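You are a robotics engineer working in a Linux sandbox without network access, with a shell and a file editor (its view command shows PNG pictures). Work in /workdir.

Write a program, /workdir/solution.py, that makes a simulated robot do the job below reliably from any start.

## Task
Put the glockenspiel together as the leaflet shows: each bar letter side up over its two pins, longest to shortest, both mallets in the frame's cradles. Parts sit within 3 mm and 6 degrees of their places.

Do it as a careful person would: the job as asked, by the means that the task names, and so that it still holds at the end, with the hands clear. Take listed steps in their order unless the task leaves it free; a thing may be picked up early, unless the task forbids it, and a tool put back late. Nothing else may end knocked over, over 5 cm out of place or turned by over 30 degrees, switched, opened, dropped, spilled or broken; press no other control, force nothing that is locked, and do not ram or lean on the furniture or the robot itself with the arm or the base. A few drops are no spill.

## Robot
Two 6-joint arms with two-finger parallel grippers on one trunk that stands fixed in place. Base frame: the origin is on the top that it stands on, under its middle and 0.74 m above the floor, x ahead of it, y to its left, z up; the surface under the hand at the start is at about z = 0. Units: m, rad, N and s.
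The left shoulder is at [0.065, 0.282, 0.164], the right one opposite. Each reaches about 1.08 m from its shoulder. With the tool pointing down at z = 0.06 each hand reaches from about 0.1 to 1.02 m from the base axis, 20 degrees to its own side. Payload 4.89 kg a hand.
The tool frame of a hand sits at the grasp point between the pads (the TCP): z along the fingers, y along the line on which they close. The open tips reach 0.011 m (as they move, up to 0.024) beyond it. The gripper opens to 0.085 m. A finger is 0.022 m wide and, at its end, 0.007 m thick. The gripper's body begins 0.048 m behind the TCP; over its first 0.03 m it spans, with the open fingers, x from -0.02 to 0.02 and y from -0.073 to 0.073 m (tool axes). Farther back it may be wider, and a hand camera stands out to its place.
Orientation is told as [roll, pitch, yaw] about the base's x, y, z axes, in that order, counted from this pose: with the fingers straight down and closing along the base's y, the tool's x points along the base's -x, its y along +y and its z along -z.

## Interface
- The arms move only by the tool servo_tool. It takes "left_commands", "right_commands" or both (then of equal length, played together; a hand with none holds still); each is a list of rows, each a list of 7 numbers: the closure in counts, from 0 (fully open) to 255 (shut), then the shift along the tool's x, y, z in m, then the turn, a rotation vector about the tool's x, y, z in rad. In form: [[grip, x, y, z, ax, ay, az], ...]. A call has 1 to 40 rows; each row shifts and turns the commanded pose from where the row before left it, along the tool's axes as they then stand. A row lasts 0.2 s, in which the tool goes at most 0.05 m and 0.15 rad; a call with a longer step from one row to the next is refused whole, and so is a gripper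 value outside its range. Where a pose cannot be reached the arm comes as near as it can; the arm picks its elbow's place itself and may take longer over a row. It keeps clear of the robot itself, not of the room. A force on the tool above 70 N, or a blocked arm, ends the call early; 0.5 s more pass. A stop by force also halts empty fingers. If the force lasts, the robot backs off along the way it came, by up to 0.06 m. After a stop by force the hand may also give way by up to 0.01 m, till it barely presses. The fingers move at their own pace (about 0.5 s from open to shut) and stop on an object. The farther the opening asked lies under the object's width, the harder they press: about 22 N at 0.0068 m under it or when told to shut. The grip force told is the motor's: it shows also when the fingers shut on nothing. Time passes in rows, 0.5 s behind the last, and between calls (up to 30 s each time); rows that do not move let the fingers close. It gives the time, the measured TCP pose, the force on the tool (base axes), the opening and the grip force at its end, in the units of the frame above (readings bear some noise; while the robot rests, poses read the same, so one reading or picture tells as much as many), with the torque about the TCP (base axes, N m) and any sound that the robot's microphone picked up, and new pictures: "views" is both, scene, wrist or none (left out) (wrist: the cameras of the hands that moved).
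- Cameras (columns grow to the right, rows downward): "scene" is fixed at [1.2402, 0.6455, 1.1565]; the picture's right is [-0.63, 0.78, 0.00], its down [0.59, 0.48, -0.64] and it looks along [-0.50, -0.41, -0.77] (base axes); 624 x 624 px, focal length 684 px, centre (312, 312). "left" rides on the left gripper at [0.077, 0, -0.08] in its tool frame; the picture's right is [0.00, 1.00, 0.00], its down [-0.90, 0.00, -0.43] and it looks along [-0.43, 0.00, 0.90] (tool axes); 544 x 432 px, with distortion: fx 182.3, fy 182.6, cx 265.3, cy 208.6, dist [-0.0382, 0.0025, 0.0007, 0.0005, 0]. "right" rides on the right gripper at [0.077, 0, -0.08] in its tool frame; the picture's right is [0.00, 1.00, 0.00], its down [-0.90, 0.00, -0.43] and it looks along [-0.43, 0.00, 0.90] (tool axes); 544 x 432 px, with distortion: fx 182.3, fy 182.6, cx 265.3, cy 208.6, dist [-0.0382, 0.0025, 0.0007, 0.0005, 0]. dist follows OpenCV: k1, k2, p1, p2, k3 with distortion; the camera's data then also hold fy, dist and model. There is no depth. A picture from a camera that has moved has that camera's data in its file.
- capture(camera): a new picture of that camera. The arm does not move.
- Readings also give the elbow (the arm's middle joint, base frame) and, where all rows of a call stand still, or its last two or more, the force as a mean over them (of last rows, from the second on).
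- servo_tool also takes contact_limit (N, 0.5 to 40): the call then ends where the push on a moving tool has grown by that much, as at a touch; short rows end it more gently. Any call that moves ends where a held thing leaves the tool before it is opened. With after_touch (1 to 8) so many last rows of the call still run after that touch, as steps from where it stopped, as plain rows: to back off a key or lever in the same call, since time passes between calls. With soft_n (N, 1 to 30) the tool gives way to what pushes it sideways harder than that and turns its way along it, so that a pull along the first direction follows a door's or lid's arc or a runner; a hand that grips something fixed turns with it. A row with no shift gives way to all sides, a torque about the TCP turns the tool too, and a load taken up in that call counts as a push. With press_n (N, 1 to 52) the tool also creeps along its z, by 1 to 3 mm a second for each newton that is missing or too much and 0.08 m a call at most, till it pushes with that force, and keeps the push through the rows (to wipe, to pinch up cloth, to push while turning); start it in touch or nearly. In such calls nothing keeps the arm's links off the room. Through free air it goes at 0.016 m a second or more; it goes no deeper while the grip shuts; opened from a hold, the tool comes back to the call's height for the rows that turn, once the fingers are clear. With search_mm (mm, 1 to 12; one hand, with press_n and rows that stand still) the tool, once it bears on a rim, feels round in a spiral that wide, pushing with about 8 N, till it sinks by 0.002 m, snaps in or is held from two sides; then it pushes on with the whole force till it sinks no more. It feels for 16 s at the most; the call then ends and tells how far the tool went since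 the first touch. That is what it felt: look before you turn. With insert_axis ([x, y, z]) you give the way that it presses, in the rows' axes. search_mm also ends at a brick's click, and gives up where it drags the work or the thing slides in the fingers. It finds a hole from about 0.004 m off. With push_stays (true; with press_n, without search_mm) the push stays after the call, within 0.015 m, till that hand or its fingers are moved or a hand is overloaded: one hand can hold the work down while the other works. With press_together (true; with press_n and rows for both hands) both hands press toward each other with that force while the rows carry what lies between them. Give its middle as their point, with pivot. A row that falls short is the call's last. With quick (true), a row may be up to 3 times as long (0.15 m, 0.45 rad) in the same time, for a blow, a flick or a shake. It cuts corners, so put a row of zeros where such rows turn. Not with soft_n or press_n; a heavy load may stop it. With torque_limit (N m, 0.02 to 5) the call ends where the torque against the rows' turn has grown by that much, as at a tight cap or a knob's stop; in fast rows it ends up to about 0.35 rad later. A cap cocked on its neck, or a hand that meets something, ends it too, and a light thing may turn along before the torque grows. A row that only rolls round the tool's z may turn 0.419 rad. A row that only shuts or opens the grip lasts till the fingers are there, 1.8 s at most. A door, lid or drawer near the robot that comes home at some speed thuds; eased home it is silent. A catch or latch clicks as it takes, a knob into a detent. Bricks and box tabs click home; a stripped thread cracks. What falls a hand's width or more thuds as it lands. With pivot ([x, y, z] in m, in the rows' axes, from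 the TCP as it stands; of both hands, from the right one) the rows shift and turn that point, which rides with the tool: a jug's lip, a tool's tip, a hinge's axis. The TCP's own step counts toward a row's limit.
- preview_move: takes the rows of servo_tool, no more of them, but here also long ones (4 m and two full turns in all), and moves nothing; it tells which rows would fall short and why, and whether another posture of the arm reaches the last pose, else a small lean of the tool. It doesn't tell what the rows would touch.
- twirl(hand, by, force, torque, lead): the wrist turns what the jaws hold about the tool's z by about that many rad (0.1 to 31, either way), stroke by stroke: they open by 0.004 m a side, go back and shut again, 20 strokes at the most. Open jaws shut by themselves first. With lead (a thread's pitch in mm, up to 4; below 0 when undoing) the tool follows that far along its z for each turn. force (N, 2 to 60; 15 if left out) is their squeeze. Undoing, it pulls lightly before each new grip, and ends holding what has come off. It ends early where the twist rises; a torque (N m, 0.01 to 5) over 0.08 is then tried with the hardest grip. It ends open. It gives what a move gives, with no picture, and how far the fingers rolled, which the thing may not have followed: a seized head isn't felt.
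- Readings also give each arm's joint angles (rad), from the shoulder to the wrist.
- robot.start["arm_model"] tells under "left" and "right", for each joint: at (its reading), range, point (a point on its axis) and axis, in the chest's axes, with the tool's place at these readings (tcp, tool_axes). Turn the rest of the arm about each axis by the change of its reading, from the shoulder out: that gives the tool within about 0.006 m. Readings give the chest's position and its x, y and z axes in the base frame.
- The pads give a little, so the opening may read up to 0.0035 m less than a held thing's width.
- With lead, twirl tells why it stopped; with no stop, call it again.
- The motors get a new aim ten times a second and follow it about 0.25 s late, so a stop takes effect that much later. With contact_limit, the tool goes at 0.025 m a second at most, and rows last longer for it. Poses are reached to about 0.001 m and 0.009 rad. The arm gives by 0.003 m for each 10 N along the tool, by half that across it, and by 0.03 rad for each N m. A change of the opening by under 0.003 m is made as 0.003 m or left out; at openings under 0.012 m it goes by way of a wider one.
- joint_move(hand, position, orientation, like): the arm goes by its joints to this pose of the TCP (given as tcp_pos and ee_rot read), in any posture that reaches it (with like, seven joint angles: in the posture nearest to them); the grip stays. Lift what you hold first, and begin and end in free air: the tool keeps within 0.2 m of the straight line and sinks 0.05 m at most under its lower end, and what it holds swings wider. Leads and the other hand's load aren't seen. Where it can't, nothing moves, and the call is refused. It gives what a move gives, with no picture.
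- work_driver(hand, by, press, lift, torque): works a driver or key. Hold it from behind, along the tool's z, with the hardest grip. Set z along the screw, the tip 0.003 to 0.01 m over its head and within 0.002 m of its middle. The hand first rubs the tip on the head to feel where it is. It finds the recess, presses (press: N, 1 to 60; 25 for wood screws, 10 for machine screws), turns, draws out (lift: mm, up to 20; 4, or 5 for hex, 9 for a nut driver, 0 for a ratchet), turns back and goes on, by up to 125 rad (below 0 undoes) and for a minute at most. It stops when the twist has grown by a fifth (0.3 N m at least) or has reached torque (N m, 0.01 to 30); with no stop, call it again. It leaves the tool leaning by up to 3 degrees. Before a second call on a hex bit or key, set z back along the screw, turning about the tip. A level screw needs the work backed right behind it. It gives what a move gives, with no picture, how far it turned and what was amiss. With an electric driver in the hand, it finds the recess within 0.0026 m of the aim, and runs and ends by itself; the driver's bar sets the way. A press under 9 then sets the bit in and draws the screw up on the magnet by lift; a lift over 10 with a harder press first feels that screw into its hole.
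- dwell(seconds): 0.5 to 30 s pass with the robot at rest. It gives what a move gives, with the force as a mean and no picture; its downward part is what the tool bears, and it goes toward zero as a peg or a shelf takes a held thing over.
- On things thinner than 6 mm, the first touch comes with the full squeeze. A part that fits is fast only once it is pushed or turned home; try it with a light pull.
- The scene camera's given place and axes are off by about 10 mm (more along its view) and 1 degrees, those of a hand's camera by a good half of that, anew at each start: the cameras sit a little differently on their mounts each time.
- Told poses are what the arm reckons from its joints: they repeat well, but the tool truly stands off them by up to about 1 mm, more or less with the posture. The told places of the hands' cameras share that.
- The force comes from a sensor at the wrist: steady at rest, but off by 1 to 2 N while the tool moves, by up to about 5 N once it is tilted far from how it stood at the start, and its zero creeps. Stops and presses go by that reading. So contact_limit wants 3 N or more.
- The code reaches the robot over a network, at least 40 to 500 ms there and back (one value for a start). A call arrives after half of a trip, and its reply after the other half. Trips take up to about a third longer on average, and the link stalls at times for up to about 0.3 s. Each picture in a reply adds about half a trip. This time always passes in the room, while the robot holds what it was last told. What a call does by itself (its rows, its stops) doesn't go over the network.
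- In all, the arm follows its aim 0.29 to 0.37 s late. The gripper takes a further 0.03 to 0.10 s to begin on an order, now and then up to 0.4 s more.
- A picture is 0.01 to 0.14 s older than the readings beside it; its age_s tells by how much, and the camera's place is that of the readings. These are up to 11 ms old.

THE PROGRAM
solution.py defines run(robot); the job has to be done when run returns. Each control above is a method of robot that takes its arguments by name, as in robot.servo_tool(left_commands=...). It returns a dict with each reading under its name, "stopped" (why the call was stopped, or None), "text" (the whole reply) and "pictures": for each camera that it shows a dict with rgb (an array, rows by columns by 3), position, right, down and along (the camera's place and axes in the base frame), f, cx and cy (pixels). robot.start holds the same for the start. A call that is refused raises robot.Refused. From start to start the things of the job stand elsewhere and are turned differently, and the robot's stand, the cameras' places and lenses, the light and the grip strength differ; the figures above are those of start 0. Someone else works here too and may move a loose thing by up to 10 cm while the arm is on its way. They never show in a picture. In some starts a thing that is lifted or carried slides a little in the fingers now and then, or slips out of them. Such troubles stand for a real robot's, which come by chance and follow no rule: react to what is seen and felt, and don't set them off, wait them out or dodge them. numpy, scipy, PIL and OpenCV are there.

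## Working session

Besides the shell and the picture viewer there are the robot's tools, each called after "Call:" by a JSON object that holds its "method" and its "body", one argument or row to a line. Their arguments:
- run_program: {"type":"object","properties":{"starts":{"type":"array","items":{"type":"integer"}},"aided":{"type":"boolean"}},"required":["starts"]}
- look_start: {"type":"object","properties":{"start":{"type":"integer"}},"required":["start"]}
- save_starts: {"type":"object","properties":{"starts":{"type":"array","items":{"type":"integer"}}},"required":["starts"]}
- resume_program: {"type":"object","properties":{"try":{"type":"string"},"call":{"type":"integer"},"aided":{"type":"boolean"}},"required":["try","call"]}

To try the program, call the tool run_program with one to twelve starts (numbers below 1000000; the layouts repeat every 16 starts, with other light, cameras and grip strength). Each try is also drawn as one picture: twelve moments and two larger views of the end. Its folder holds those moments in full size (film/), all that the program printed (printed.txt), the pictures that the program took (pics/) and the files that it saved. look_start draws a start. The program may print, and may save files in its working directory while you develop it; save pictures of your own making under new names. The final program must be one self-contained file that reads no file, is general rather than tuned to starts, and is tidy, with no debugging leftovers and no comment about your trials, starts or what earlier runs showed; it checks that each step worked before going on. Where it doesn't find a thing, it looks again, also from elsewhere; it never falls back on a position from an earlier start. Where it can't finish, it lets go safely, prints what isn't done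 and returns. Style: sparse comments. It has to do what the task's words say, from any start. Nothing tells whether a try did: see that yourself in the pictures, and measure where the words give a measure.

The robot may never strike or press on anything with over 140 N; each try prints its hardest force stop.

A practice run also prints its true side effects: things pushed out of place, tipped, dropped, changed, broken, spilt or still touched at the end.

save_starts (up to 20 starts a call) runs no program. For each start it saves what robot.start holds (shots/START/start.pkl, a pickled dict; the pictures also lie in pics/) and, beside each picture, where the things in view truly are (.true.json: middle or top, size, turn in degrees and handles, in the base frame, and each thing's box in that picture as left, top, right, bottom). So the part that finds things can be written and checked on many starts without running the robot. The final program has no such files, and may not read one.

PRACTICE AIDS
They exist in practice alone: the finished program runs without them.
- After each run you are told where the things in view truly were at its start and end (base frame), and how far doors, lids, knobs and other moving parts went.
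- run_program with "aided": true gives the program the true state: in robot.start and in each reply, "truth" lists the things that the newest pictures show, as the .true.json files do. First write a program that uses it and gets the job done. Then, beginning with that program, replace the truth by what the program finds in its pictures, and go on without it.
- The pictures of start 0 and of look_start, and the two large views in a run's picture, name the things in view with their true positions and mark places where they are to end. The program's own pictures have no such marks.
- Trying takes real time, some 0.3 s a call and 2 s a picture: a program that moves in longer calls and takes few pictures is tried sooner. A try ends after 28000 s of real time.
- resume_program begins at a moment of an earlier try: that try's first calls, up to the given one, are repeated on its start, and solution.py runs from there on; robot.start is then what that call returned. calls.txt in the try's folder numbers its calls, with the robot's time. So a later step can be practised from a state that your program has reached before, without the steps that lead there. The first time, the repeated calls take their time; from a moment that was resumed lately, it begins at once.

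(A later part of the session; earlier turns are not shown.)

View /workdir/v/s91.png

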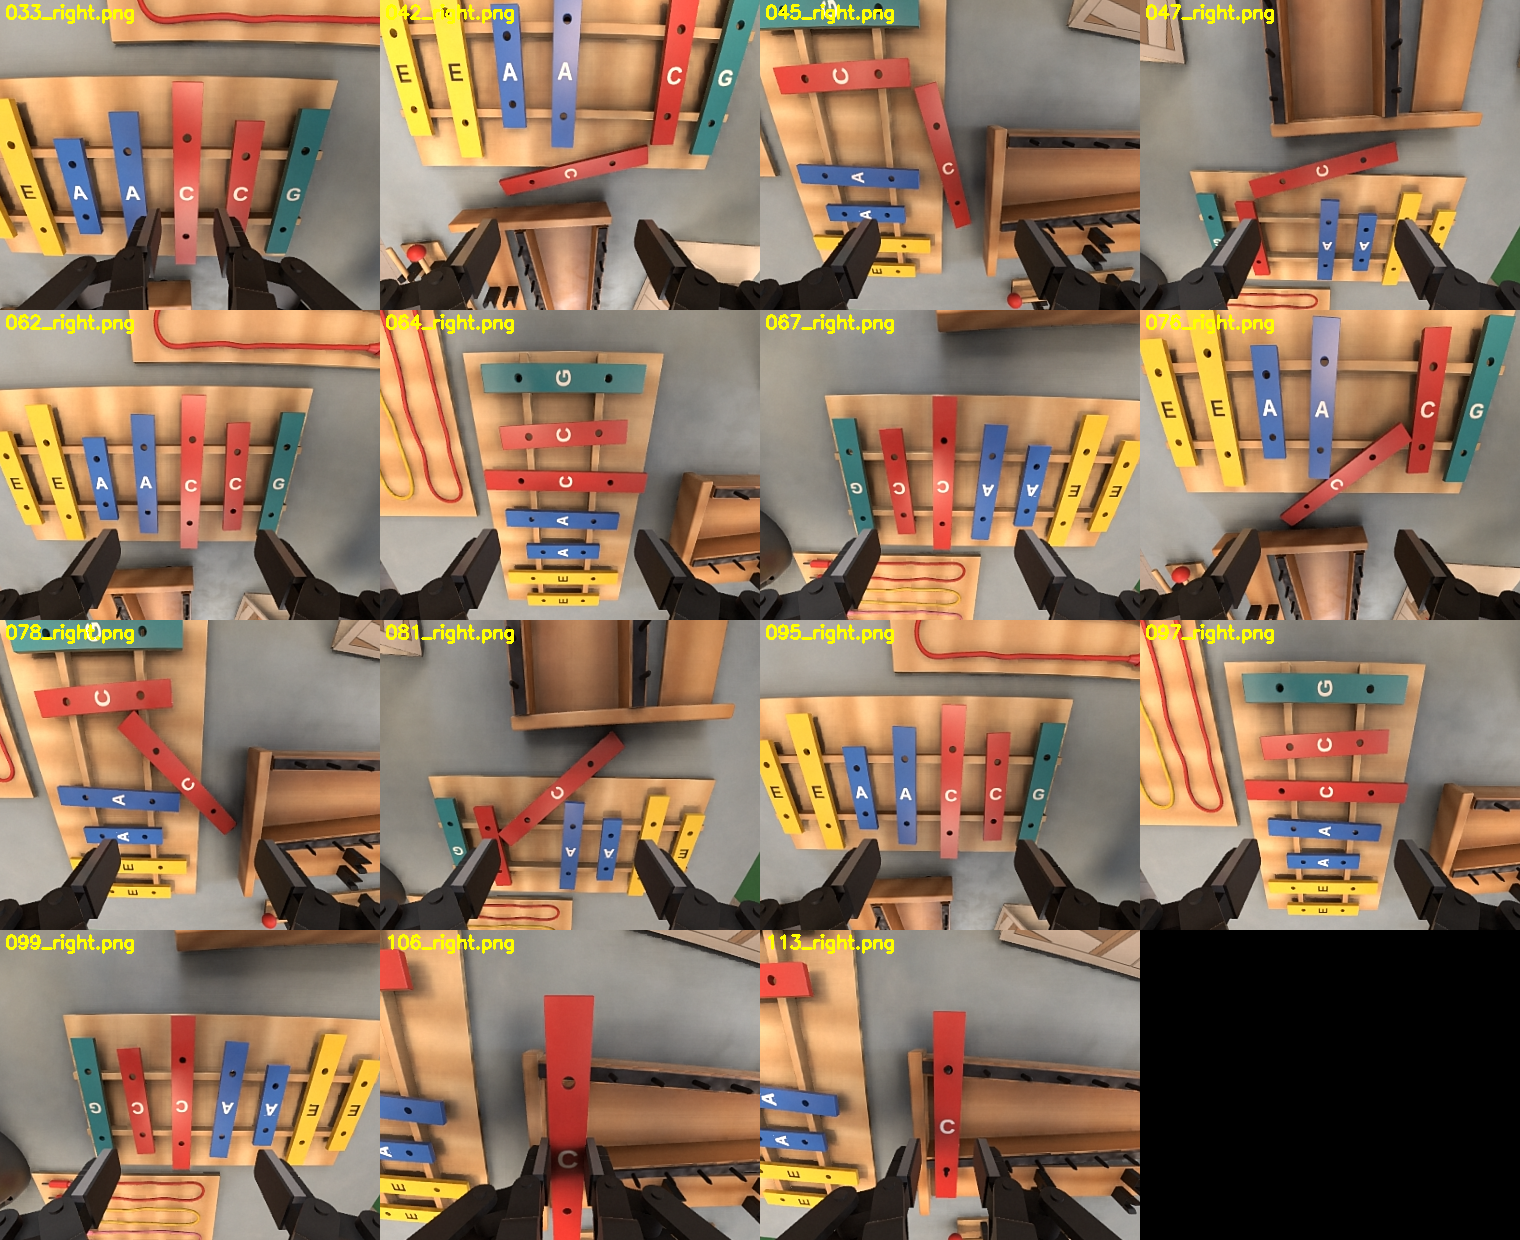

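View /workdir/v/s8889.png

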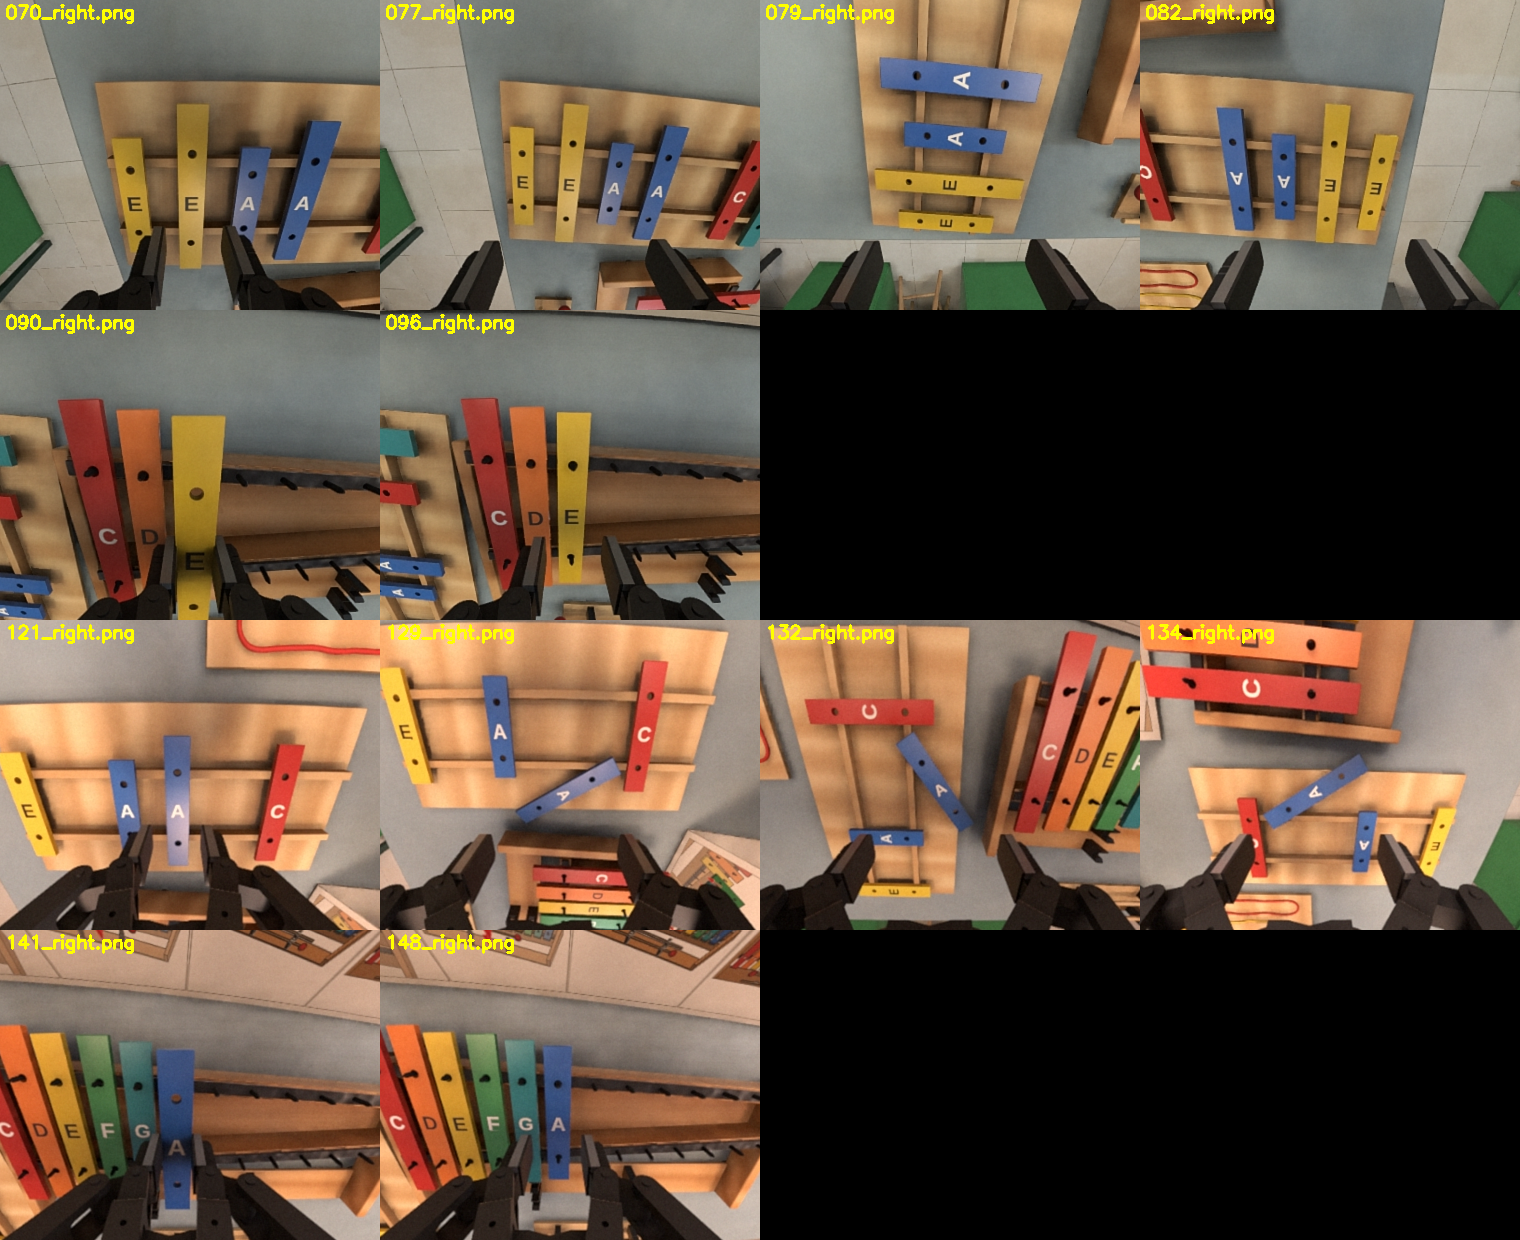

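View /workdir/v/s89b.png

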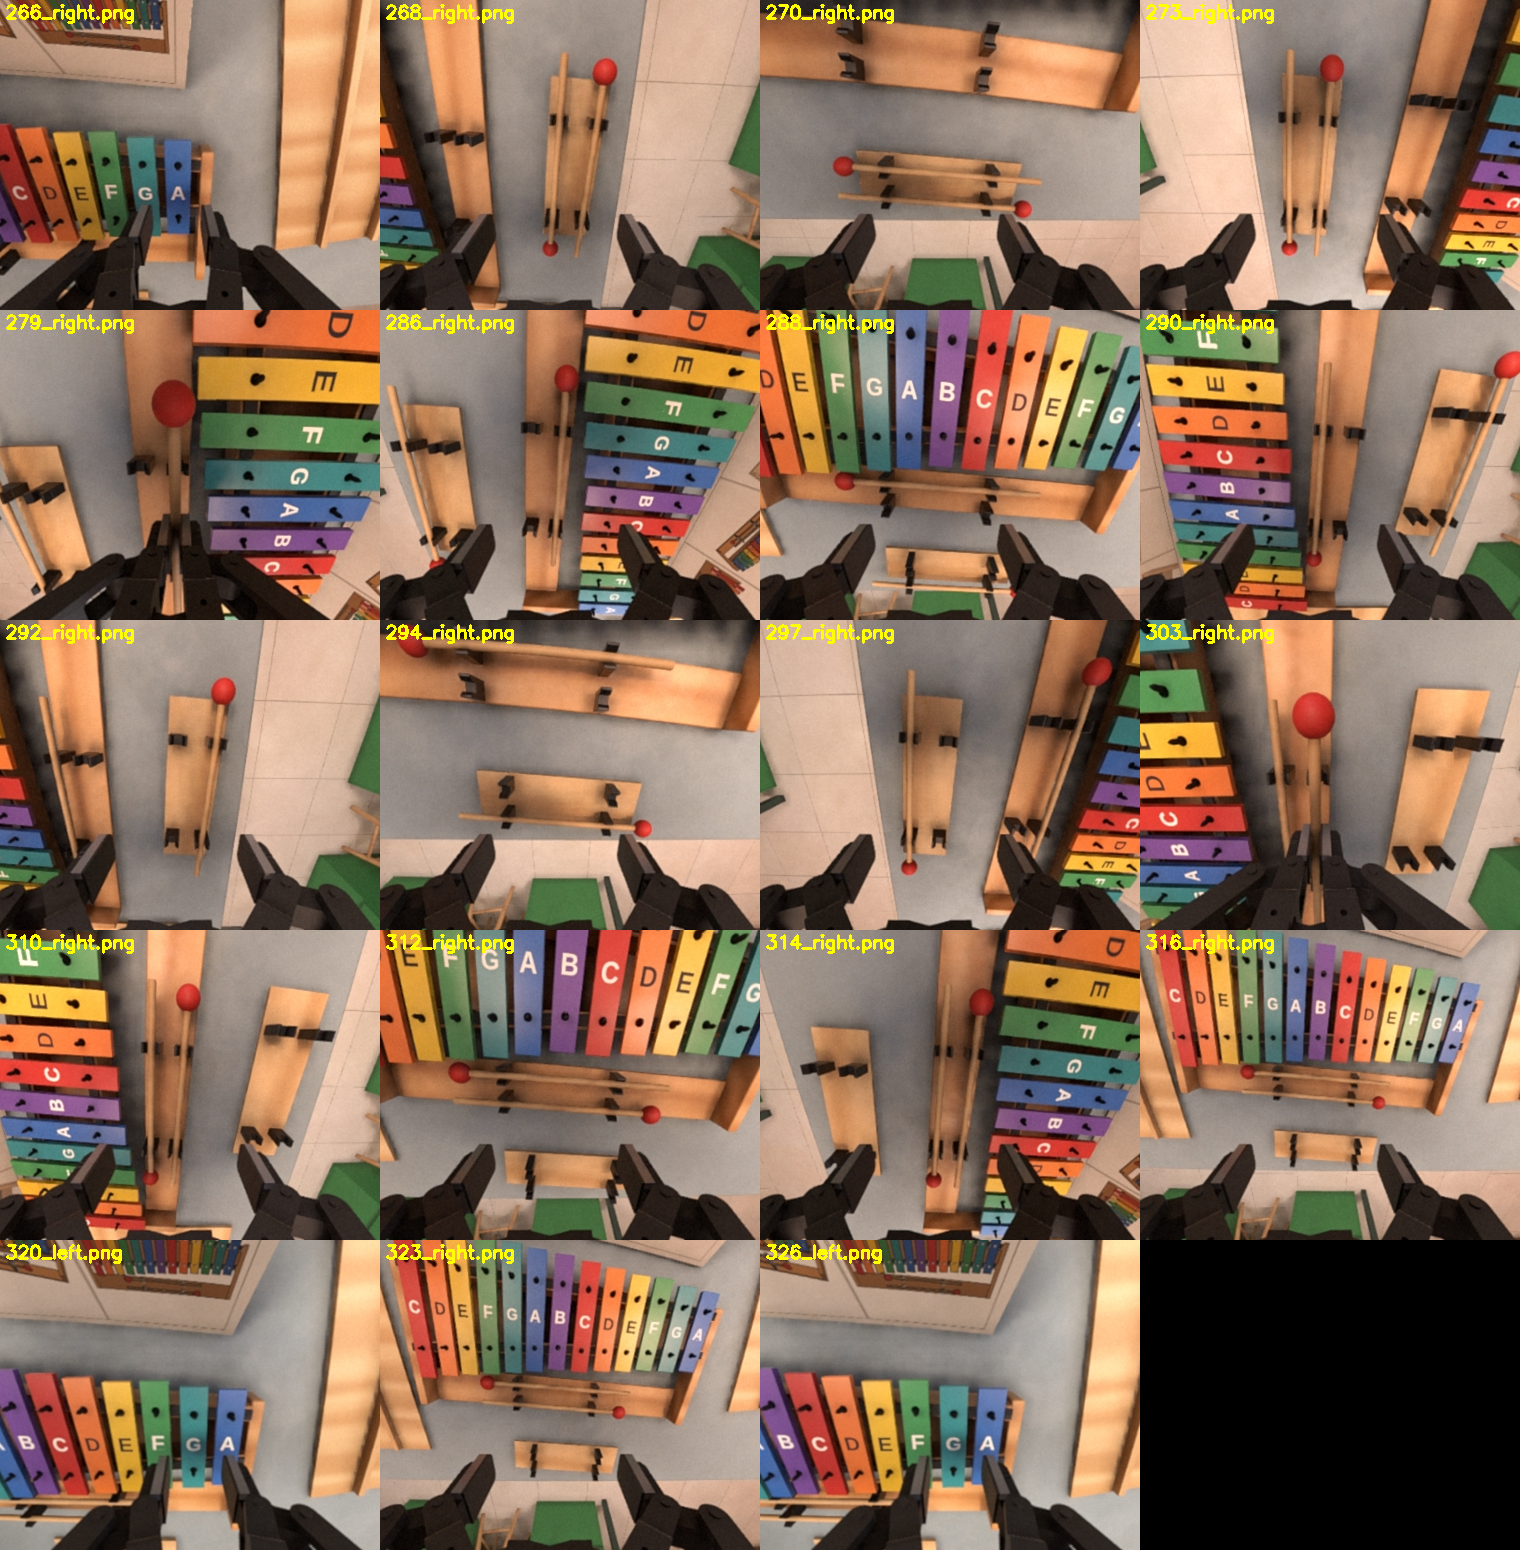

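Call:
{"method": "run_program", "body": {
  "starts": [94,95,96,97,98,99,100,101,102,103,104,105]
}}

```text
start 94: the program ran to its end; ended at 586 s after 261 calls; force stops 0; side effects: none; picture: runs/042_start94/film.png
truly, at the start (base frame, m): glockenspiel frame middle [0.438, -0.034, 0.031], turned 88.0 degrees; long red tone bar middle [0.416, -0.37, 0.023], turned -180.0 degrees; long orange tone bar middle [0.468, 0.35, 0.023], turned 180.0 degrees; long yellow tone bar middle [0.56, -0.37, 0.023], turned -180.0 degrees; long green tone bar middle [0.612, 0.349, 0.023], turned 180.0 degrees; long teal tone bar middle [0.32, -0.37, 0.023], turned -180.0 degrees; long blue tone bar middle [0.464, -0.37, 0.023], turned -180.0 degrees; long purple tone bar middle [0.516, 0.35, 0.023], turned 180.0 degrees; short red tone bar middle [0.368, -0.37, 0.023], turned -180.0 degrees; short orange tone bar middle [0.372, 0.351, 0.023], turned 180.0 degrees; short yellow tone bar middle [0.608, -0.37, 0.023], turned -180.0 degrees; short green tone bar middle [0.42, 0.35, 0.023], turned 180.0 degrees; short teal tone bar middle [0.564, 0.349, 0.023], turned 180.0 degrees; short blue tone bar middle [0.512, -0.37, 0.023], turned -180.0 degrees; red-headed mallet middle [0.638, 0.046, 0.031], turned 75.0 degrees; red-headed mallet middle [0.603, 0.055, 0.031], turned -105.0 degrees
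truly, at the end (base frame, m): glockenspiel frame middle [0.438, -0.034, 0.031], turned 88.0 degrees; long red tone bar middle [0.397, -0.212, 0.048], turned 88.0 degrees; long orange tone bar middle [0.397, -0.184, 0.048], turned 88.0 degrees; long yellow tone bar middle [0.398, -0.152, 0.048], turned 88.0 degrees; long green tone bar middle [0.398, -0.124, 0.048], turned 89.0 degrees; long teal tone bar middle [0.399, -0.093, 0.048], turned 89.0 degrees; long blue tone bar middle [0.399, -0.062, 0.048], turned 88.0 degrees; long purple tone bar middle [0.4, -0.033, 0.048], turned 89.0 degrees; short red tone bar middle [0.403, -0.003, 0.048], turned 88.0 degrees; short orange tone bar middle [0.403, 0.027, 0.048], turned 88.0 degrees; short yellow tone bar middle [0.405, 0.057, 0.048], turned 88.0 degrees; short green tone bar middle [0.404, 0.087, 0.048], turned 88.0 degrees; short teal tone bar middle [0.405, 0.117, 0.048], turned 88.0 degrees; short blue tone bar middle [0.406, 0.148, 0.048], turned 88.0 degrees; red-headed mallet middle [0.523, -0.037, 0.032], turned 88.0 degrees; red-headed mallet middle [0.492, -0.035, 0.032], turned -91.0 degrees
The glockenspiel is together.

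start 95: the program ran to its end; ended at 565 s after 261 calls; force stops 0; side effects: none; picture: runs/042_start95/film.png
truly, at the start (base frame, m): glockenspiel frame middle [0.445, 0.032, 0.031], turned 88.0 degrees; long red tone bar middle [0.451, -0.308, 0.023], turned 174.0 degrees; long orange tone bar middle [0.476, 0.411, 0.023], turned 165.0 degrees; long yellow tone bar middle [0.595, -0.322, 0.023], turned 174.0 degrees; long green tone bar middle [0.614, 0.372, 0.023], turned 165.0 degrees; long teal tone bar middle [0.356, -0.298, 0.023], turned 174.0 degrees; long blue tone bar middle [0.499, -0.312, 0.023], turned 174.0 degrees; long purple tone bar middle [0.522, 0.398, 0.023], turned 165.0 degrees; short red tone bar middle [0.404, -0.303, 0.023], turned 174.0 degrees; short orange tone bar middle [0.383, 0.436, 0.023], turned 165.0 degrees; short yellow tone bar middle [0.643, -0.326, 0.023], turned 174.0 degrees; short green tone bar middle [0.429, 0.424, 0.023], turned 165.0 degrees; short teal tone bar middle [0.568, 0.385, 0.023], turned 165.0 degrees; short blue tone bar middle [0.547, -0.317, 0.023], turned 174.0 degrees; red-headed mallet middle [0.652, 0.101, 0.031], turned 99.0 degrees; red-headed mallet middle [0.615, 0.095, 0.031], turned -81.0 degrees
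truly, at the end (base frame, m): glockenspiel frame middle [0.445, 0.032, 0.031], turned 88.0 degrees; long red tone bar middle [0.401, -0.147, 0.048], turned 88.0 degrees; long orange tone bar middle [0.403, -0.117, 0.048], turned 88.0 degrees; long yellow tone bar middle [0.404, -0.087, 0.048], turned 86.0 degrees; long green tone bar middle [0.404, -0.057, 0.048], turned 88.0 degrees; long teal tone bar middle [0.406, -0.027, 0.048], turned 88.0 degrees; long blue tone bar middle [0.407, 0.003, 0.048], turned 88.0 degrees; long purple tone bar middle [0.408, 0.033, 0.048], turned 89.0 degrees; short red tone bar middle [0.41, 0.062, 0.048], turned 88.0 degrees; short orange tone bar middle [0.409, 0.093, 0.048], turned 89.0 degrees; short yellow tone bar middle [0.411, 0.123, 0.048], turned 87.0 degrees; short green tone bar middle [0.413, 0.154, 0.048], turned 86.0 degrees; short teal tone bar middle [0.414, 0.183, 0.048], turned 87.0 degrees; short blue tone bar middle [0.413, 0.213, 0.048], turned 88.0 degrees; red-headed mallet middle [0.529, 0.028, 0.032], turned 87.0 degrees; red-headed mallet middle [0.499, 0.03, 0.032], turned -92.0 degrees
The glockenspiel is together.

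start 96: the program ran to its end; ended at 573 s after 268 calls; force stops 0; side effects: none; picture: runs/042_start96/film.png
truly, at the start (base frame, m): glockenspiel frame middle [0.464, 0.093, 0.031], turned 90.0 degrees; long red tone bar middle [0.451, -0.264, 0.023], turned -175.0 degrees; long orange tone bar middle [0.441, 0.467, 0.023], turned 176.0 degrees; long yellow tone bar middle [0.595, -0.251, 0.023], turned -175.0 degrees; long green tone bar middle [0.584, 0.457, 0.023], turned 176.0 degrees; long teal tone bar middle [0.356, -0.272, 0.023], turned -175.0 degrees; long blue tone bar middle [0.499, -0.26, 0.023], turned -175.0 degrees; long purple tone bar middle [0.488, 0.463, 0.023], turned 176.0 degrees; short red tone bar middle [0.404, -0.268, 0.023], turned -175.0 degrees; short orange tone bar middle [0.345, 0.474, 0.023], turned 176.0 degrees; short yellow tone bar middle [0.643, -0.247, 0.023], turned -175.0 degrees; short green tone bar middle [0.393, 0.47, 0.023], turned 176.0 degrees; short teal tone bar middle [0.536, 0.46, 0.023], turned 176.0 degrees; short blue tone bar middle [0.547, -0.256, 0.023], turned -175.0 degrees; red-headed mallet middle [0.638, 0.086, 0.031], turned 96.0 degrees; red-headed mallet middle [0.601, 0.083, 0.031], turned -84.0 degrees
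truly, at the end (base frame, m): glockenspiel frame middle [0.464, 0.093, 0.031], turned 90.0 degrees; long red tone bar middle [0.427, -0.088, 0.048], turned 91.0 degrees; long orange tone bar middle [0.428, -0.058, 0.048], turned 90.0 degrees; long yellow tone bar middle [0.428, -0.028, 0.048], turned 90.0 degrees; long green tone bar middle [0.427, 0.002, 0.048], turned 90.0 degrees; long teal tone bar middle [0.427, 0.033, 0.048], turned 90.0 degrees; long blue tone bar middle [0.428, 0.063, 0.048], turned 90.0 degrees; long purple tone bar middle [0.428, 0.092, 0.048], turned 91.0 degrees; short red tone bar middle [0.428, 0.123, 0.048], turned 90.0 degrees; short orange tone bar middle [0.427, 0.152, 0.048], turned 90.0 degrees; short yellow tone bar middle [0.426, 0.183, 0.048], turned 89.0 degrees; short green tone bar middle [0.426, 0.213, 0.048], turned 90.0 degrees; short teal tone bar middle [0.427, 0.242, 0.048], turned 90.0 degrees; short blue tone bar middle [0.426, 0.272, 0.048], turned 90.0 degrees; red-headed mallet middle [0.549, 0.093, 0.032], turned 90.0 degrees; red-headed mallet middle [0.519, 0.094, 0.032], turned -90.0 degrees
The glockenspiel is together.

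start 97: the program ran to its end; ended at 622 s after 260 calls; force stops 0; side effects: none; picture: runs/042_start97/film.png
truly, at the start (base frame, m): glockenspiel frame middle [0.448, 0.013, 0.031], turned 90.0 degrees; long red tone bar middle [0.455, -0.32, 0.023], turned -178.0 degrees; long orange tone bar middle [0.473, 0.389, 0.023], turned 165.0 degrees; long yellow tone bar middle [0.599, -0.316, 0.023], turned -178.0 degrees; long green tone bar middle [0.612, 0.352, 0.023], turned 165.0 degrees; long teal tone bar middle [0.359, -0.322, 0.023], turned -178.0 degrees; long blue tone bar middle [0.503, -0.318, 0.023], turned -178.0 degrees; long purple tone bar middle [0.519, 0.377, 0.023], turned 165.0 degrees; short red tone bar middle [0.407, -0.321, 0.023], turned -178.0 degrees; short orange tone bar middle [0.38, 0.414, 0.023], turned 165.0 degrees; short yellow tone bar middle [0.647, -0.315, 0.023], turned -178.0 degrees; short green tone bar middle [0.426, 0.402, 0.023], turned 165.0 degrees; short teal tone bar middle [0.566, 0.364, 0.023], turned 165.0 degrees; short blue tone bar middle [0.551, -0.317, 0.023], turned -178.0 degrees; red-headed mallet middle [0.646, 0.006, 0.031], turned 89.0 degrees; red-headed mallet middle [0.609, 0.006, 0.031], turned -91.0 degrees
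truly, at the end (base frame, m): glockenspiel frame middle [0.448, 0.013, 0.031], turned 90.0 degrees; long red tone bar middle [0.409, -0.166, 0.048], turned 90.0 degrees; long orange tone bar middle [0.409, -0.136, 0.048], turned 91.0 degrees; long yellow tone bar middle [0.41, -0.106, 0.048], turned 90.0 degrees; long green tone bar middle [0.41, -0.077, 0.048], turned 90.0 degrees; long teal tone bar middle [0.41, -0.046, 0.048], turned 89.0 degrees; long blue tone bar middle [0.41, -0.017, 0.048], turned 89.0 degrees; long purple tone bar middle [0.411, 0.013, 0.048], turned 90.0 degrees; short red tone bar middle [0.411, 0.044, 0.048], turned 91.0 degrees; short orange tone bar middle [0.412, 0.074, 0.048], turned 89.0 degrees; short yellow tone bar middle [0.413, 0.103, 0.048], turned 90.0 degrees; short green tone bar middle [0.412, 0.134, 0.048], turned 90.0 degrees; short teal tone bar middle [0.412, 0.163, 0.048], turned 90.0 degrees; short blue tone bar middle [0.412, 0.194, 0.048], turned 90.0 degrees; red-headed mallet middle [0.533, 0.012, 0.032], turned 90.0 degrees; red-headed mallet middle [0.502, 0.013, 0.032], turned -90.0 degrees
The glockenspiel is together.

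start 98: the program ran to its end; ended at 537 s after 260 calls; force stops 0; side effects: none; picture: runs/042_start98/film.png
truly, at the start (base frame, m): glockenspiel frame middle [0.449, 0.015, 0.031], turned 89.0 degrees; long red tone bar middle [0.456, -0.318, 0.023], turned -179.0 degrees; long orange tone bar middle [0.41, 0.386, 0.023], turned 180.0 degrees; long yellow tone bar middle [0.6, -0.316, 0.023], turned -179.0 degrees; long green tone bar middle [0.554, 0.386, 0.023], turned 180.0 degrees; long teal tone bar middle [0.36, -0.32, 0.023], turned -179.0 degrees; long blue tone bar middle [0.504, -0.318, 0.023], turned -179.0 degrees; long purple tone bar middle [0.458, 0.386, 0.023], turned 180.0 degrees; short red tone bar middle [0.408, -0.319, 0.023], turned -179.0 degrees; short orange tone bar middle [0.314, 0.387, 0.023], turned 180.0 degrees; short yellow tone bar middle [0.648, -0.315, 0.023], turned -179.0 degrees; short green tone bar middle [0.362, 0.387, 0.023], turned 180.0 degrees; short teal tone bar middle [0.506, 0.386, 0.023], turned 180.0 degrees; short blue tone bar middle [0.552, -0.317, 0.023], turned -179.0 degrees; red-headed mallet middle [0.651, 0.045, 0.031], turned 95.0 degrees; red-headed mallet middle [0.614, 0.043, 0.031], turned -85.0 degrees
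truly, at the end (base frame, m): glockenspiel frame middle [0.449, 0.015, 0.031], turned 89.0 degrees; long red tone bar middle [0.41, -0.166, 0.048], turned 89.0 degrees; long orange tone bar middle [0.41, -0.133, 0.048], turned 89.0 degrees; long yellow tone bar middle [0.411, -0.104, 0.048], turned 90.0 degrees; long green tone bar middle [0.41, -0.074, 0.048], turned 89.0 degrees; long teal tone bar middle [0.412, -0.045, 0.048], turned 89.0 degrees; long blue tone bar middle [0.412, -0.016, 0.048], turned 90.0 degrees; long purple tone bar middle [0.411, 0.015, 0.048], turned 89.0 degrees; short red tone bar middle [0.412, 0.046, 0.048], turned 90.0 degrees; short orange tone bar middle [0.413, 0.075, 0.048], turned 90.0 degrees; short yellow tone bar middle [0.414, 0.106, 0.048], turned 89.0 degrees; short green tone bar middle [0.413, 0.135, 0.048], turned 89.0 degrees; short teal tone bar middle [0.415, 0.165, 0.048], turned 89.0 degrees; short blue tone bar middle [0.413, 0.194, 0.048], turned 89.0 degrees; red-headed mallet middle [0.534, 0.014, 0.032], turned 89.0 degrees; red-headed mallet middle [0.503, 0.015, 0.032], turned -91.0 degrees
The glockenspiel is together.

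start 99: the program ran to its end; ended at 634 s after 294 calls; force stops 0; side effects: none; picture: runs/042_start99/film.png
truly, at the start (base frame, m): glockenspiel frame middle [0.449, -0.012, 0.031], turned 90.0 degrees; long red tone bar middle [0.457, -0.355, 0.023], turned -174.0 degrees; long orange tone bar middle [0.397, 0.366, 0.023], turned -176.0 degrees; long yellow tone bar middle [0.6, -0.341, 0.023], turned -174.0 degrees; long green tone bar middle [0.541, 0.376, 0.023], turned -176.0 degrees; long teal tone bar middle [0.361, -0.364, 0.023], turned -174.0 degrees; long blue tone bar middle [0.505, -0.35, 0.023], turned -174.0 degrees; long purple tone bar middle [0.445, 0.369, 0.023], turned -176.0 degrees; short red tone bar middle [0.409, -0.359, 0.023], turned -174.0 degrees; short orange tone bar middle [0.301, 0.36, 0.023], turned -176.0 degrees; short yellow tone bar middle [0.648, -0.336, 0.023], turned -174.0 degrees; short green tone bar middle [0.349, 0.363, 0.023], turned -176.0 degrees; short teal tone bar middle [0.493, 0.373, 0.023], turned -176.0 degrees; short blue tone bar middle [0.552, -0.345, 0.023], turned -174.0 degrees; red-headed mallet middle [0.636, -0.005, 0.031], turned 84.0 degrees; red-headed mallet middle [0.599, -0.001, 0.031], turned -96.0 degrees
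truly, at the end (base frame, m): glockenspiel frame middle [0.449, -0.012, 0.031], turned 90.0 degrees; long red tone bar middle [0.413, -0.192, 0.048], turned 90.0 degrees; long orange tone bar middle [0.414, -0.162, 0.048], turned 90.0 degrees; long yellow tone bar middle [0.412, -0.132, 0.048], turned 90.0 degrees; long green tone bar middle [0.414, -0.102, 0.048], turned 91.0 degrees; long teal tone bar middle [0.412, -0.073, 0.048], turned 91.0 degrees; long blue tone bar middle [0.412, -0.042, 0.048], turned 91.0 degrees; long purple tone bar middle [0.411, -0.011, 0.048], turned 91.0 degrees; short red tone bar middle [0.412, 0.017, 0.048], turned 91.0 degrees; short orange tone bar middle [0.411, 0.047, 0.048], turned 92.0 degrees; short yellow tone bar middle [0.412, 0.077, 0.048], turned 90.0 degrees; short green tone bar middle [0.411, 0.108, 0.048], turned 91.0 degrees; short teal tone bar middle [0.412, 0.137, 0.048], turned 90.0 degrees; short blue tone bar middle [0.411, 0.167, 0.048], turned 90.0 degrees; red-headed mallet middle [0.533, -0.011, 0.032], turned 90.0 degrees; red-headed mallet middle [0.503, -0.012, 0.032], turned -89.0 degrees
The glockenspiel is together.

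start 100: the program ran to its end; ended at 654 s after 260 calls; force stops 0; side effects: none; picture: runs/042_start100/film.png
truly, at the start (base frame, m): glockenspiel frame middle [0.438, 0.115, 0.031], turned 91.0 degrees; long red tone bar middle [0.44, -0.208, 0.023], turned 180.0 degrees; long orange tone bar middle [0.43, 0.52, 0.023], turned 162.0 degrees; long yellow tone bar middle [0.584, -0.208, 0.023], turned 180.0 degrees; long green tone bar middle [0.567, 0.476, 0.023], turned 162.0 degrees; long teal tone bar middle [0.344, -0.208, 0.023], turned 180.0 degrees; long blue tone bar middle [0.488, -0.208, 0.023], turned 180.0 degrees; long purple tone bar middle [0.476, 0.506, 0.023], turned 162.0 degrees; short red tone bar middle [0.392, -0.208, 0.023], turned 180.0 degrees; short orange tone bar middle [0.338, 0.55, 0.023], turned 162.0 degrees; short yellow tone bar middle [0.632, -0.208, 0.023], turned 180.0 degrees; short green tone bar middle [0.384, 0.535, 0.023], turned 162.0 degrees; short teal tone bar middle [0.521, 0.491, 0.023], turned 162.0 degrees; short blue tone bar middle [0.536, -0.208, 0.023], turned 180.0 degrees; red-headed mallet middle [0.63, 0.095, 0.031], turned 89.0 degrees; red-headed mallet middle [0.593, 0.096, 0.031], turned -91.0 degrees
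truly, at the end (base frame, m): glockenspiel frame middle [0.438, 0.115, 0.031], turned 91.0 degrees; long red tone bar middle [0.405, -0.065, 0.048], turned 91.0 degrees; long orange tone bar middle [0.403, -0.035, 0.048], turned 92.0 degrees; long yellow tone bar middle [0.404, -0.005, 0.048], turned 91.0 degrees; long green tone bar middle [0.402, 0.024, 0.048], turned 90.0 degrees; long teal tone bar middle [0.403, 0.055, 0.048], turned 91.0 degrees; long blue tone bar middle [0.402, 0.085, 0.048], turned 91.0 degrees; long purple tone bar middle [0.401, 0.114, 0.048], turned 92.0 degrees; short red tone bar middle [0.401, 0.145, 0.048], turned 91.0 degrees; short orange tone bar middle [0.4, 0.175, 0.048], turned 90.0 degrees; short yellow tone bar middle [0.4, 0.205, 0.048], turned 91.0 degrees; short green tone bar middle [0.399, 0.234, 0.048], turned 92.0 degrees; short teal tone bar middle [0.399, 0.265, 0.048], turned 93.0 degrees; short blue tone bar middle [0.398, 0.295, 0.048], turned 91.0 degrees; red-headed mallet middle [0.523, 0.117, 0.032], turned 91.0 degrees; red-headed mallet middle [0.492, 0.116, 0.032], turned -89.0 degrees
The glockenspiel is together.

start 101: the program ran to its end; ended at 588 s after 261 calls; force stops 0; side effects: none; picture: runs/042_start101/film.png
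truly, at the start (base frame, m): glockenspiel frame middle [0.444, 0.023, 0.031], turned 89.0 degrees; long red tone bar middle [0.419, -0.306, 0.023], turned -178.0 degrees; long orange tone bar middle [0.466, 0.41, 0.023], turned 178.0 degrees; long yellow tone bar middle [0.563, -0.302, 0.023], turned -178.0 degrees; long green tone bar middle [0.61, 0.406, 0.023], turned 178.0 degrees; long teal tone bar middle [0.323, -0.309, 0.023], turned -178.0 degrees; long blue tone bar middle [0.467, -0.305, 0.023], turned -178.0 degrees; long purple tone bar middle [0.514, 0.408, 0.023], turned 178.0 degrees; short red tone bar middle [0.371, -0.308, 0.023], turned -178.0 degrees; short orange tone bar middle [0.37, 0.413, 0.023], turned 178.0 degrees; short yellow tone bar middle [0.611, -0.301, 0.023], turned -178.0 degrees; short green tone bar middle [0.418, 0.411, 0.023], turned 178.0 degrees; short teal tone bar middle [0.562, 0.407, 0.023], turned 178.0 degrees; short blue tone bar middle [0.515, -0.303, 0.023], turned -178.0 degrees; red-headed mallet middle [0.652, 0.079, 0.031], turned 97.0 degrees; red-headed mallet middle [0.615, 0.075, 0.031], turned -83.0 degrees
truly, at the end (base frame, m): glockenspiel frame middle [0.444, 0.023, 0.031], turned 89.0 degrees; long red tone bar middle [0.405, -0.156, 0.048], turned 89.0 degrees; long orange tone bar middle [0.405, -0.126, 0.048], turned 89.0 degrees; long yellow tone bar middle [0.405, -0.095, 0.048], turned 90.0 degrees; long green tone bar middle [0.406, -0.066, 0.048], turned 89.0 degrees; long teal tone bar middle [0.406, -0.036, 0.048], turned 89.0 degrees; long blue tone bar middle [0.407, -0.006, 0.048], turned 89.0 degrees; long purple tone bar middle [0.407, 0.024, 0.048], turned 89.0 degrees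; short red tone bar middle [0.408, 0.054, 0.048], turned 89.0 degrees; short orange tone bar middle [0.409, 0.084, 0.048], turned 88.0 degrees; short yellow tone bar middle [0.41, 0.113, 0.048], turned 89.0 degrees; short green tone bar middle [0.409, 0.144, 0.048], turned 89.0 degrees; short teal tone bar middle [0.411, 0.173, 0.048], turned 89.0 degrees; short blue tone bar middle [0.411, 0.204, 0.048], turned 89.0 degrees; red-headed mallet middle [0.529, 0.021, 0.032], turned 89.0 degrees; red-headed mallet middle [0.498, 0.022, 0.032], turned -91.0 degrees
The glockenspiel is together.

start 102: the program ran to its end; ended at 574 s after 263 calls; force stops 0; side effects: none; picture: runs/042_start102/film.png
truly, at the start (base frame, m): glockenspiel frame middle [0.458, 0.07, 0.031], turned 88.0 degrees; long red tone bar middle [0.41, -0.263, 0.023], turned -178.0 degrees; long orange tone bar middle [0.407, 0.473, 0.023], turned 162.0 degrees; long yellow tone bar middle [0.554, -0.259, 0.023], turned -178.0 degrees; long green tone bar middle [0.543, 0.427, 0.023], turned 162.0 degrees; long teal tone bar middle [0.314, -0.266, 0.023], turned -178.0 degrees; long blue tone bar middle [0.458, -0.262, 0.023], turned -178.0 degrees; long purple tone bar middle [0.452, 0.457, 0.023], turned 162.0 degrees; short red tone bar middle [0.362, -0.264, 0.023], turned -178.0 degrees; short orange tone bar middle [0.316, 0.503, 0.023], turned 162.0 degrees; short yellow tone bar middle [0.602, -0.258, 0.023], turned -178.0 degrees; short green tone bar middle [0.361, 0.488, 0.023], turned 162.0 degrees; short teal tone bar middle [0.498, 0.442, 0.023], turned 162.0 degrees; short blue tone bar middle [0.506, -0.26, 0.023], turned -178.0 degrees; red-headed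 mallet middle [0.637, 0.11, 0.031], turned 89.0 degrees; red-headed mallet middle [0.6, 0.11, 0.031], turned -91.0 degrees
truly, at the end (base frame, m): glockenspiel frame middle [0.458, 0.07, 0.031], turned 88.0 degrees; long red tone bar middle [0.416, -0.11, 0.048], turned 88.0 degrees; long orange tone bar middle [0.415, -0.079, 0.048], turned 88.0 degrees; long yellow tone bar middle [0.417, -0.049, 0.048], turned 88.0 degrees; long green tone bar middle [0.419, -0.02, 0.048], turned 88.0 degrees; long teal tone bar middle [0.419, 0.011, 0.048], turned 88.0 degrees; long blue tone bar middle [0.42, 0.042, 0.048], turned 88.0 degrees; long purple tone bar middle [0.42, 0.071, 0.048], turned 87.0 degrees; short red tone bar middle [0.422, 0.1, 0.048], turned 88.0 degrees; short orange tone bar middle [0.424, 0.131, 0.048], turned 88.0 degrees; short yellow tone bar middle [0.424, 0.161, 0.048], turned 88.0 degrees; short green tone bar middle [0.425, 0.191, 0.048], turned 88.0 degrees; short teal tone bar middle [0.427, 0.22, 0.048], turned 88.0 degrees; short blue tone bar middle [0.427, 0.251, 0.048], turned 88.0 degrees; red-headed mallet middle [0.543, 0.067, 0.032], turned 88.0 degrees; red-headed mallet middle [0.512, 0.067, 0.032], turned -92.0 degrees
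The glockenspiel is together.

start 103: the program ran to its end; ended at 597 s after 260 calls; force stops 0; side effects: none; picture: runs/042_start103/film.png
truly, at the start (base frame, m): glockenspiel frame middle [0.434, 0.126, 0.031], turned 96.0 degrees; long red tone bar middle [0.426, -0.208, 0.023], turned 179.0 degrees; long orange tone bar middle [0.434, 0.492, 0.023], turned -166.0 degrees; long yellow tone bar middle [0.57, -0.211, 0.023], turned 179.0 degrees; long green tone bar middle [0.574, 0.526, 0.023], turned -166.0 degrees; long teal tone bar middle [0.33, -0.207, 0.023], turned 179.0 degrees; long blue tone bar middle [0.474, -0.209, 0.023], turned 179.0 degrees; long purple tone bar middle [0.481, 0.503, 0.023], turned -166.0 degrees; short red tone bar middle [0.378, -0.208, 0.023], turned 179.0 degrees; short orange tone bar middle [0.341, 0.469, 0.023], turned -166.0 degrees; short yellow tone bar middle [0.618, -0.211, 0.023], turned 179.0 degrees; short green tone bar middle [0.388, 0.48, 0.023], turned -166.0 degrees; short teal tone bar middle [0.527, 0.515, 0.023], turned -166.0 degrees; short blue tone bar middle [0.522, -0.21, 0.023], turned 179.0 degrees; red-headed mallet middle [0.635, 0.068, 0.031], turned 83.0 degrees; red-headed mallet middle [0.598, 0.072, 0.031], turned -97.0 degrees
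truly, at the end (base frame, m): glockenspiel frame middle [0.434, 0.126, 0.031], turned 96.0 degrees; long red tone bar middle [0.417, -0.058, 0.048], turned 97.0 degrees; long orange tone bar middle [0.414, -0.027, 0.048], turned 96.0 degrees; long yellow tone bar middle [0.411, 0.003, 0.048], turned 96.0 degrees; long green tone bar middle [0.407, 0.032, 0.048], turned 96.0 degrees; long teal tone bar middle [0.404, 0.063, 0.048], turned 97.0 degrees; long blue tone bar middle [0.401, 0.092, 0.048], turned 96.0 degrees; long purple tone bar middle [0.397, 0.121, 0.048], turned 96.0 degrees; short red tone bar middle [0.394, 0.152, 0.048], turned 96.0 degrees; short orange tone bar middle [0.39, 0.18, 0.048], turned 96.0 degrees; short yellow tone bar middle [0.388, 0.212, 0.048], turned 96.0 degrees; short green tone bar middle [0.384, 0.24, 0.048], turned 98.0 degrees; short teal tone bar middle [0.381, 0.27, 0.048], turned 96.0 degrees; short blue tone bar middle [0.378, 0.3, 0.048], turned 96.0 degrees; red-headed mallet middle [0.518, 0.135, 0.032], turned 96.0 degrees; red-headed mallet middle [0.488, 0.131, 0.032], turned -84.0 degrees
The glockenspiel is together.

start 104: the program ran to its end; ended at 642 s after 260 calls; force stops 0; side effects: none; picture: runs/042_start104/film.png
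truly, at the start (base frame, m): glockenspiel frame middle [0.458, 0.046, 0.031], turned 91.0 degrees; long red tone bar middle [0.459, -0.287, 0.023], turned 175.0 degrees; long orange tone bar middle [0.379, 0.395, 0.023], turned 173.0 degrees; long yellow tone bar middle [0.602, -0.299, 0.023], turned 175.0 degrees; long green tone bar middle [0.522, 0.378, 0.023], turned 173.0 degrees; long teal tone bar middle [0.363, -0.279, 0.023], turned 175.0 degrees; long blue tone bar middle [0.507, -0.291, 0.023], turned 175.0 degrees; long purple tone bar middle [0.426, 0.39, 0.023], turned 173.0 degrees; short red tone bar middle [0.411, -0.283, 0.023], turned 175.0 degrees; short orange tone bar middle [0.283, 0.407, 0.023], turned 173.0 degrees; short yellow tone bar middle [0.65, -0.303, 0.023], turned 175.0 degrees; short green tone bar middle [0.331, 0.401, 0.023], turned 173.0 degrees; short teal tone bar middle [0.474, 0.384, 0.023], turned 173.0 degrees; short blue tone bar middle [0.554, -0.295, 0.023], turned 175.0 degrees; red-headed mallet middle [0.652, 0.017, 0.031], turned 87.0 degrees; red-headed mallet middle [0.615, 0.019, 0.031], turned -93.0 degrees
truly, at the end (base frame, m): glockenspiel frame middle [0.458, 0.046, 0.031], turned 91.0 degrees; long red tone bar middle [0.423, -0.135, 0.048], turned 91.0 degrees; long orange tone bar middle [0.424, -0.104, 0.048], turned 91.0 degrees; long yellow tone bar middle [0.423, -0.075, 0.048], turned 92.0 degrees; long green tone bar middle [0.422, -0.044, 0.048], turned 91.0 degrees; long teal tone bar middle [0.421, -0.014, 0.048], turned 90.0 degrees; long blue tone bar middle [0.421, 0.016, 0.048], turned 89.0 degrees; long purple tone bar middle [0.421, 0.045, 0.048], turned 91.0 degrees; short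 red tone bar middle [0.42, 0.076, 0.048], turned 91.0 degrees; short orange tone bar middle [0.42, 0.105, 0.048], turned 91.0 degrees; short yellow tone bar middle [0.42, 0.135, 0.048], turned 92.0 degrees; short green tone bar middle [0.419, 0.165, 0.048], turned 90.0 degrees; short teal tone bar middle [0.419, 0.195, 0.048], turned 91.0 degrees; short blue tone bar middle [0.418, 0.224, 0.048], turned 91.0 degrees; red-headed mallet middle [0.543, 0.047, 0.032], turned 91.0 degrees; red-headed mallet middle [0.511, 0.047, 0.032], turned -89.0 degrees
The glockenspiel is together.

start 105: the program ran to its end; ended at 680 s after 281 calls; force stops 0; side effects: none; picture: runs/042_start105/film.png
truly, at the start (base frame, m): glockenspiel frame middle [0.434, 0.077, 0.031], turned 85.0 degrees; long red tone bar middle [0.397, -0.268, 0.023], turned 179.0 degrees; long orange tone bar middle [0.358, 0.459, 0.023], turned -174.0 degrees; long yellow tone bar middle [0.541, -0.27, 0.023], turned 179.0 degrees; long green tone bar middle [0.501, 0.473, 0.023], turned -174.0 degrees; long teal tone bar middle [0.301, -0.267, 0.023], turned 179.0 degrees; long blue tone bar middle [0.445, -0.269, 0.023], turned 179.0 degrees; long purple tone bar middle [0.405, 0.464, 0.023], turned -174.0 degrees; short red tone bar middle [0.349, -0.267, 0.023], turned 179.0 degrees; short orange tone bar middle [0.262, 0.449, 0.023], turned -174.0 degrees; short yellow tone bar middle [0.589, -0.271, 0.023], turned 179.0 degrees; short green tone bar middle [0.31, 0.454, 0.023], turned -174.0 degrees; short teal tone bar middle [0.453, 0.468, 0.023], turned -174.0 degrees; short blue tone bar middle [0.493, -0.27, 0.023], turned 179.0 degrees; red-headed mallet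 middle [0.651, 0.086, 0.031], turned 85.0 degrees; red-headed mallet middle [0.614, 0.089, 0.031], turned -95.0 degrees
truly, at the end (base frame, m): glockenspiel frame middle [0.434, 0.077, 0.031], turned 85.0 degrees; long red tone bar middle [0.382, -0.098, 0.048], turned 85.0 degrees; long orange tone bar middle [0.385, -0.07, 0.048], turned 85.0 degrees; long yellow tone bar middle [0.387, -0.04, 0.048], turned 86.0 degrees; long green tone bar middle [0.388, -0.01, 0.048], turned 85.0 degrees; long teal tone bar middle [0.392, 0.02, 0.048], turned 85.0 degrees; long blue tone bar middle [0.395, 0.05, 0.048], turned 85.0 degrees; long purple tone bar middle [0.396, 0.08, 0.048], turned 84.0 degrees; short red tone bar middle [0.4, 0.11, 0.048], turned 85.0 degrees; short orange tone bar middle [0.401, 0.139, 0.048], turned 85.0 degrees; short yellow tone bar middle [0.405, 0.169, 0.048], turned 85.0 degrees; short green tone bar middle [0.407, 0.198, 0.048], turned 85.0 degrees; short teal tone bar middle [0.41, 0.228, 0.048], turned 85.0 degrees; short blue tone bar middle [0.413, 0.258, 0.048], turned 85.0 degrees; red-headed mallet middle [0.519, 0.069, 0.032], turned 85.0 degrees; red-headed mallet middle [0.488, 0.072, 0.032], turned -95.0 degrees
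The glockenspiel is together.
```

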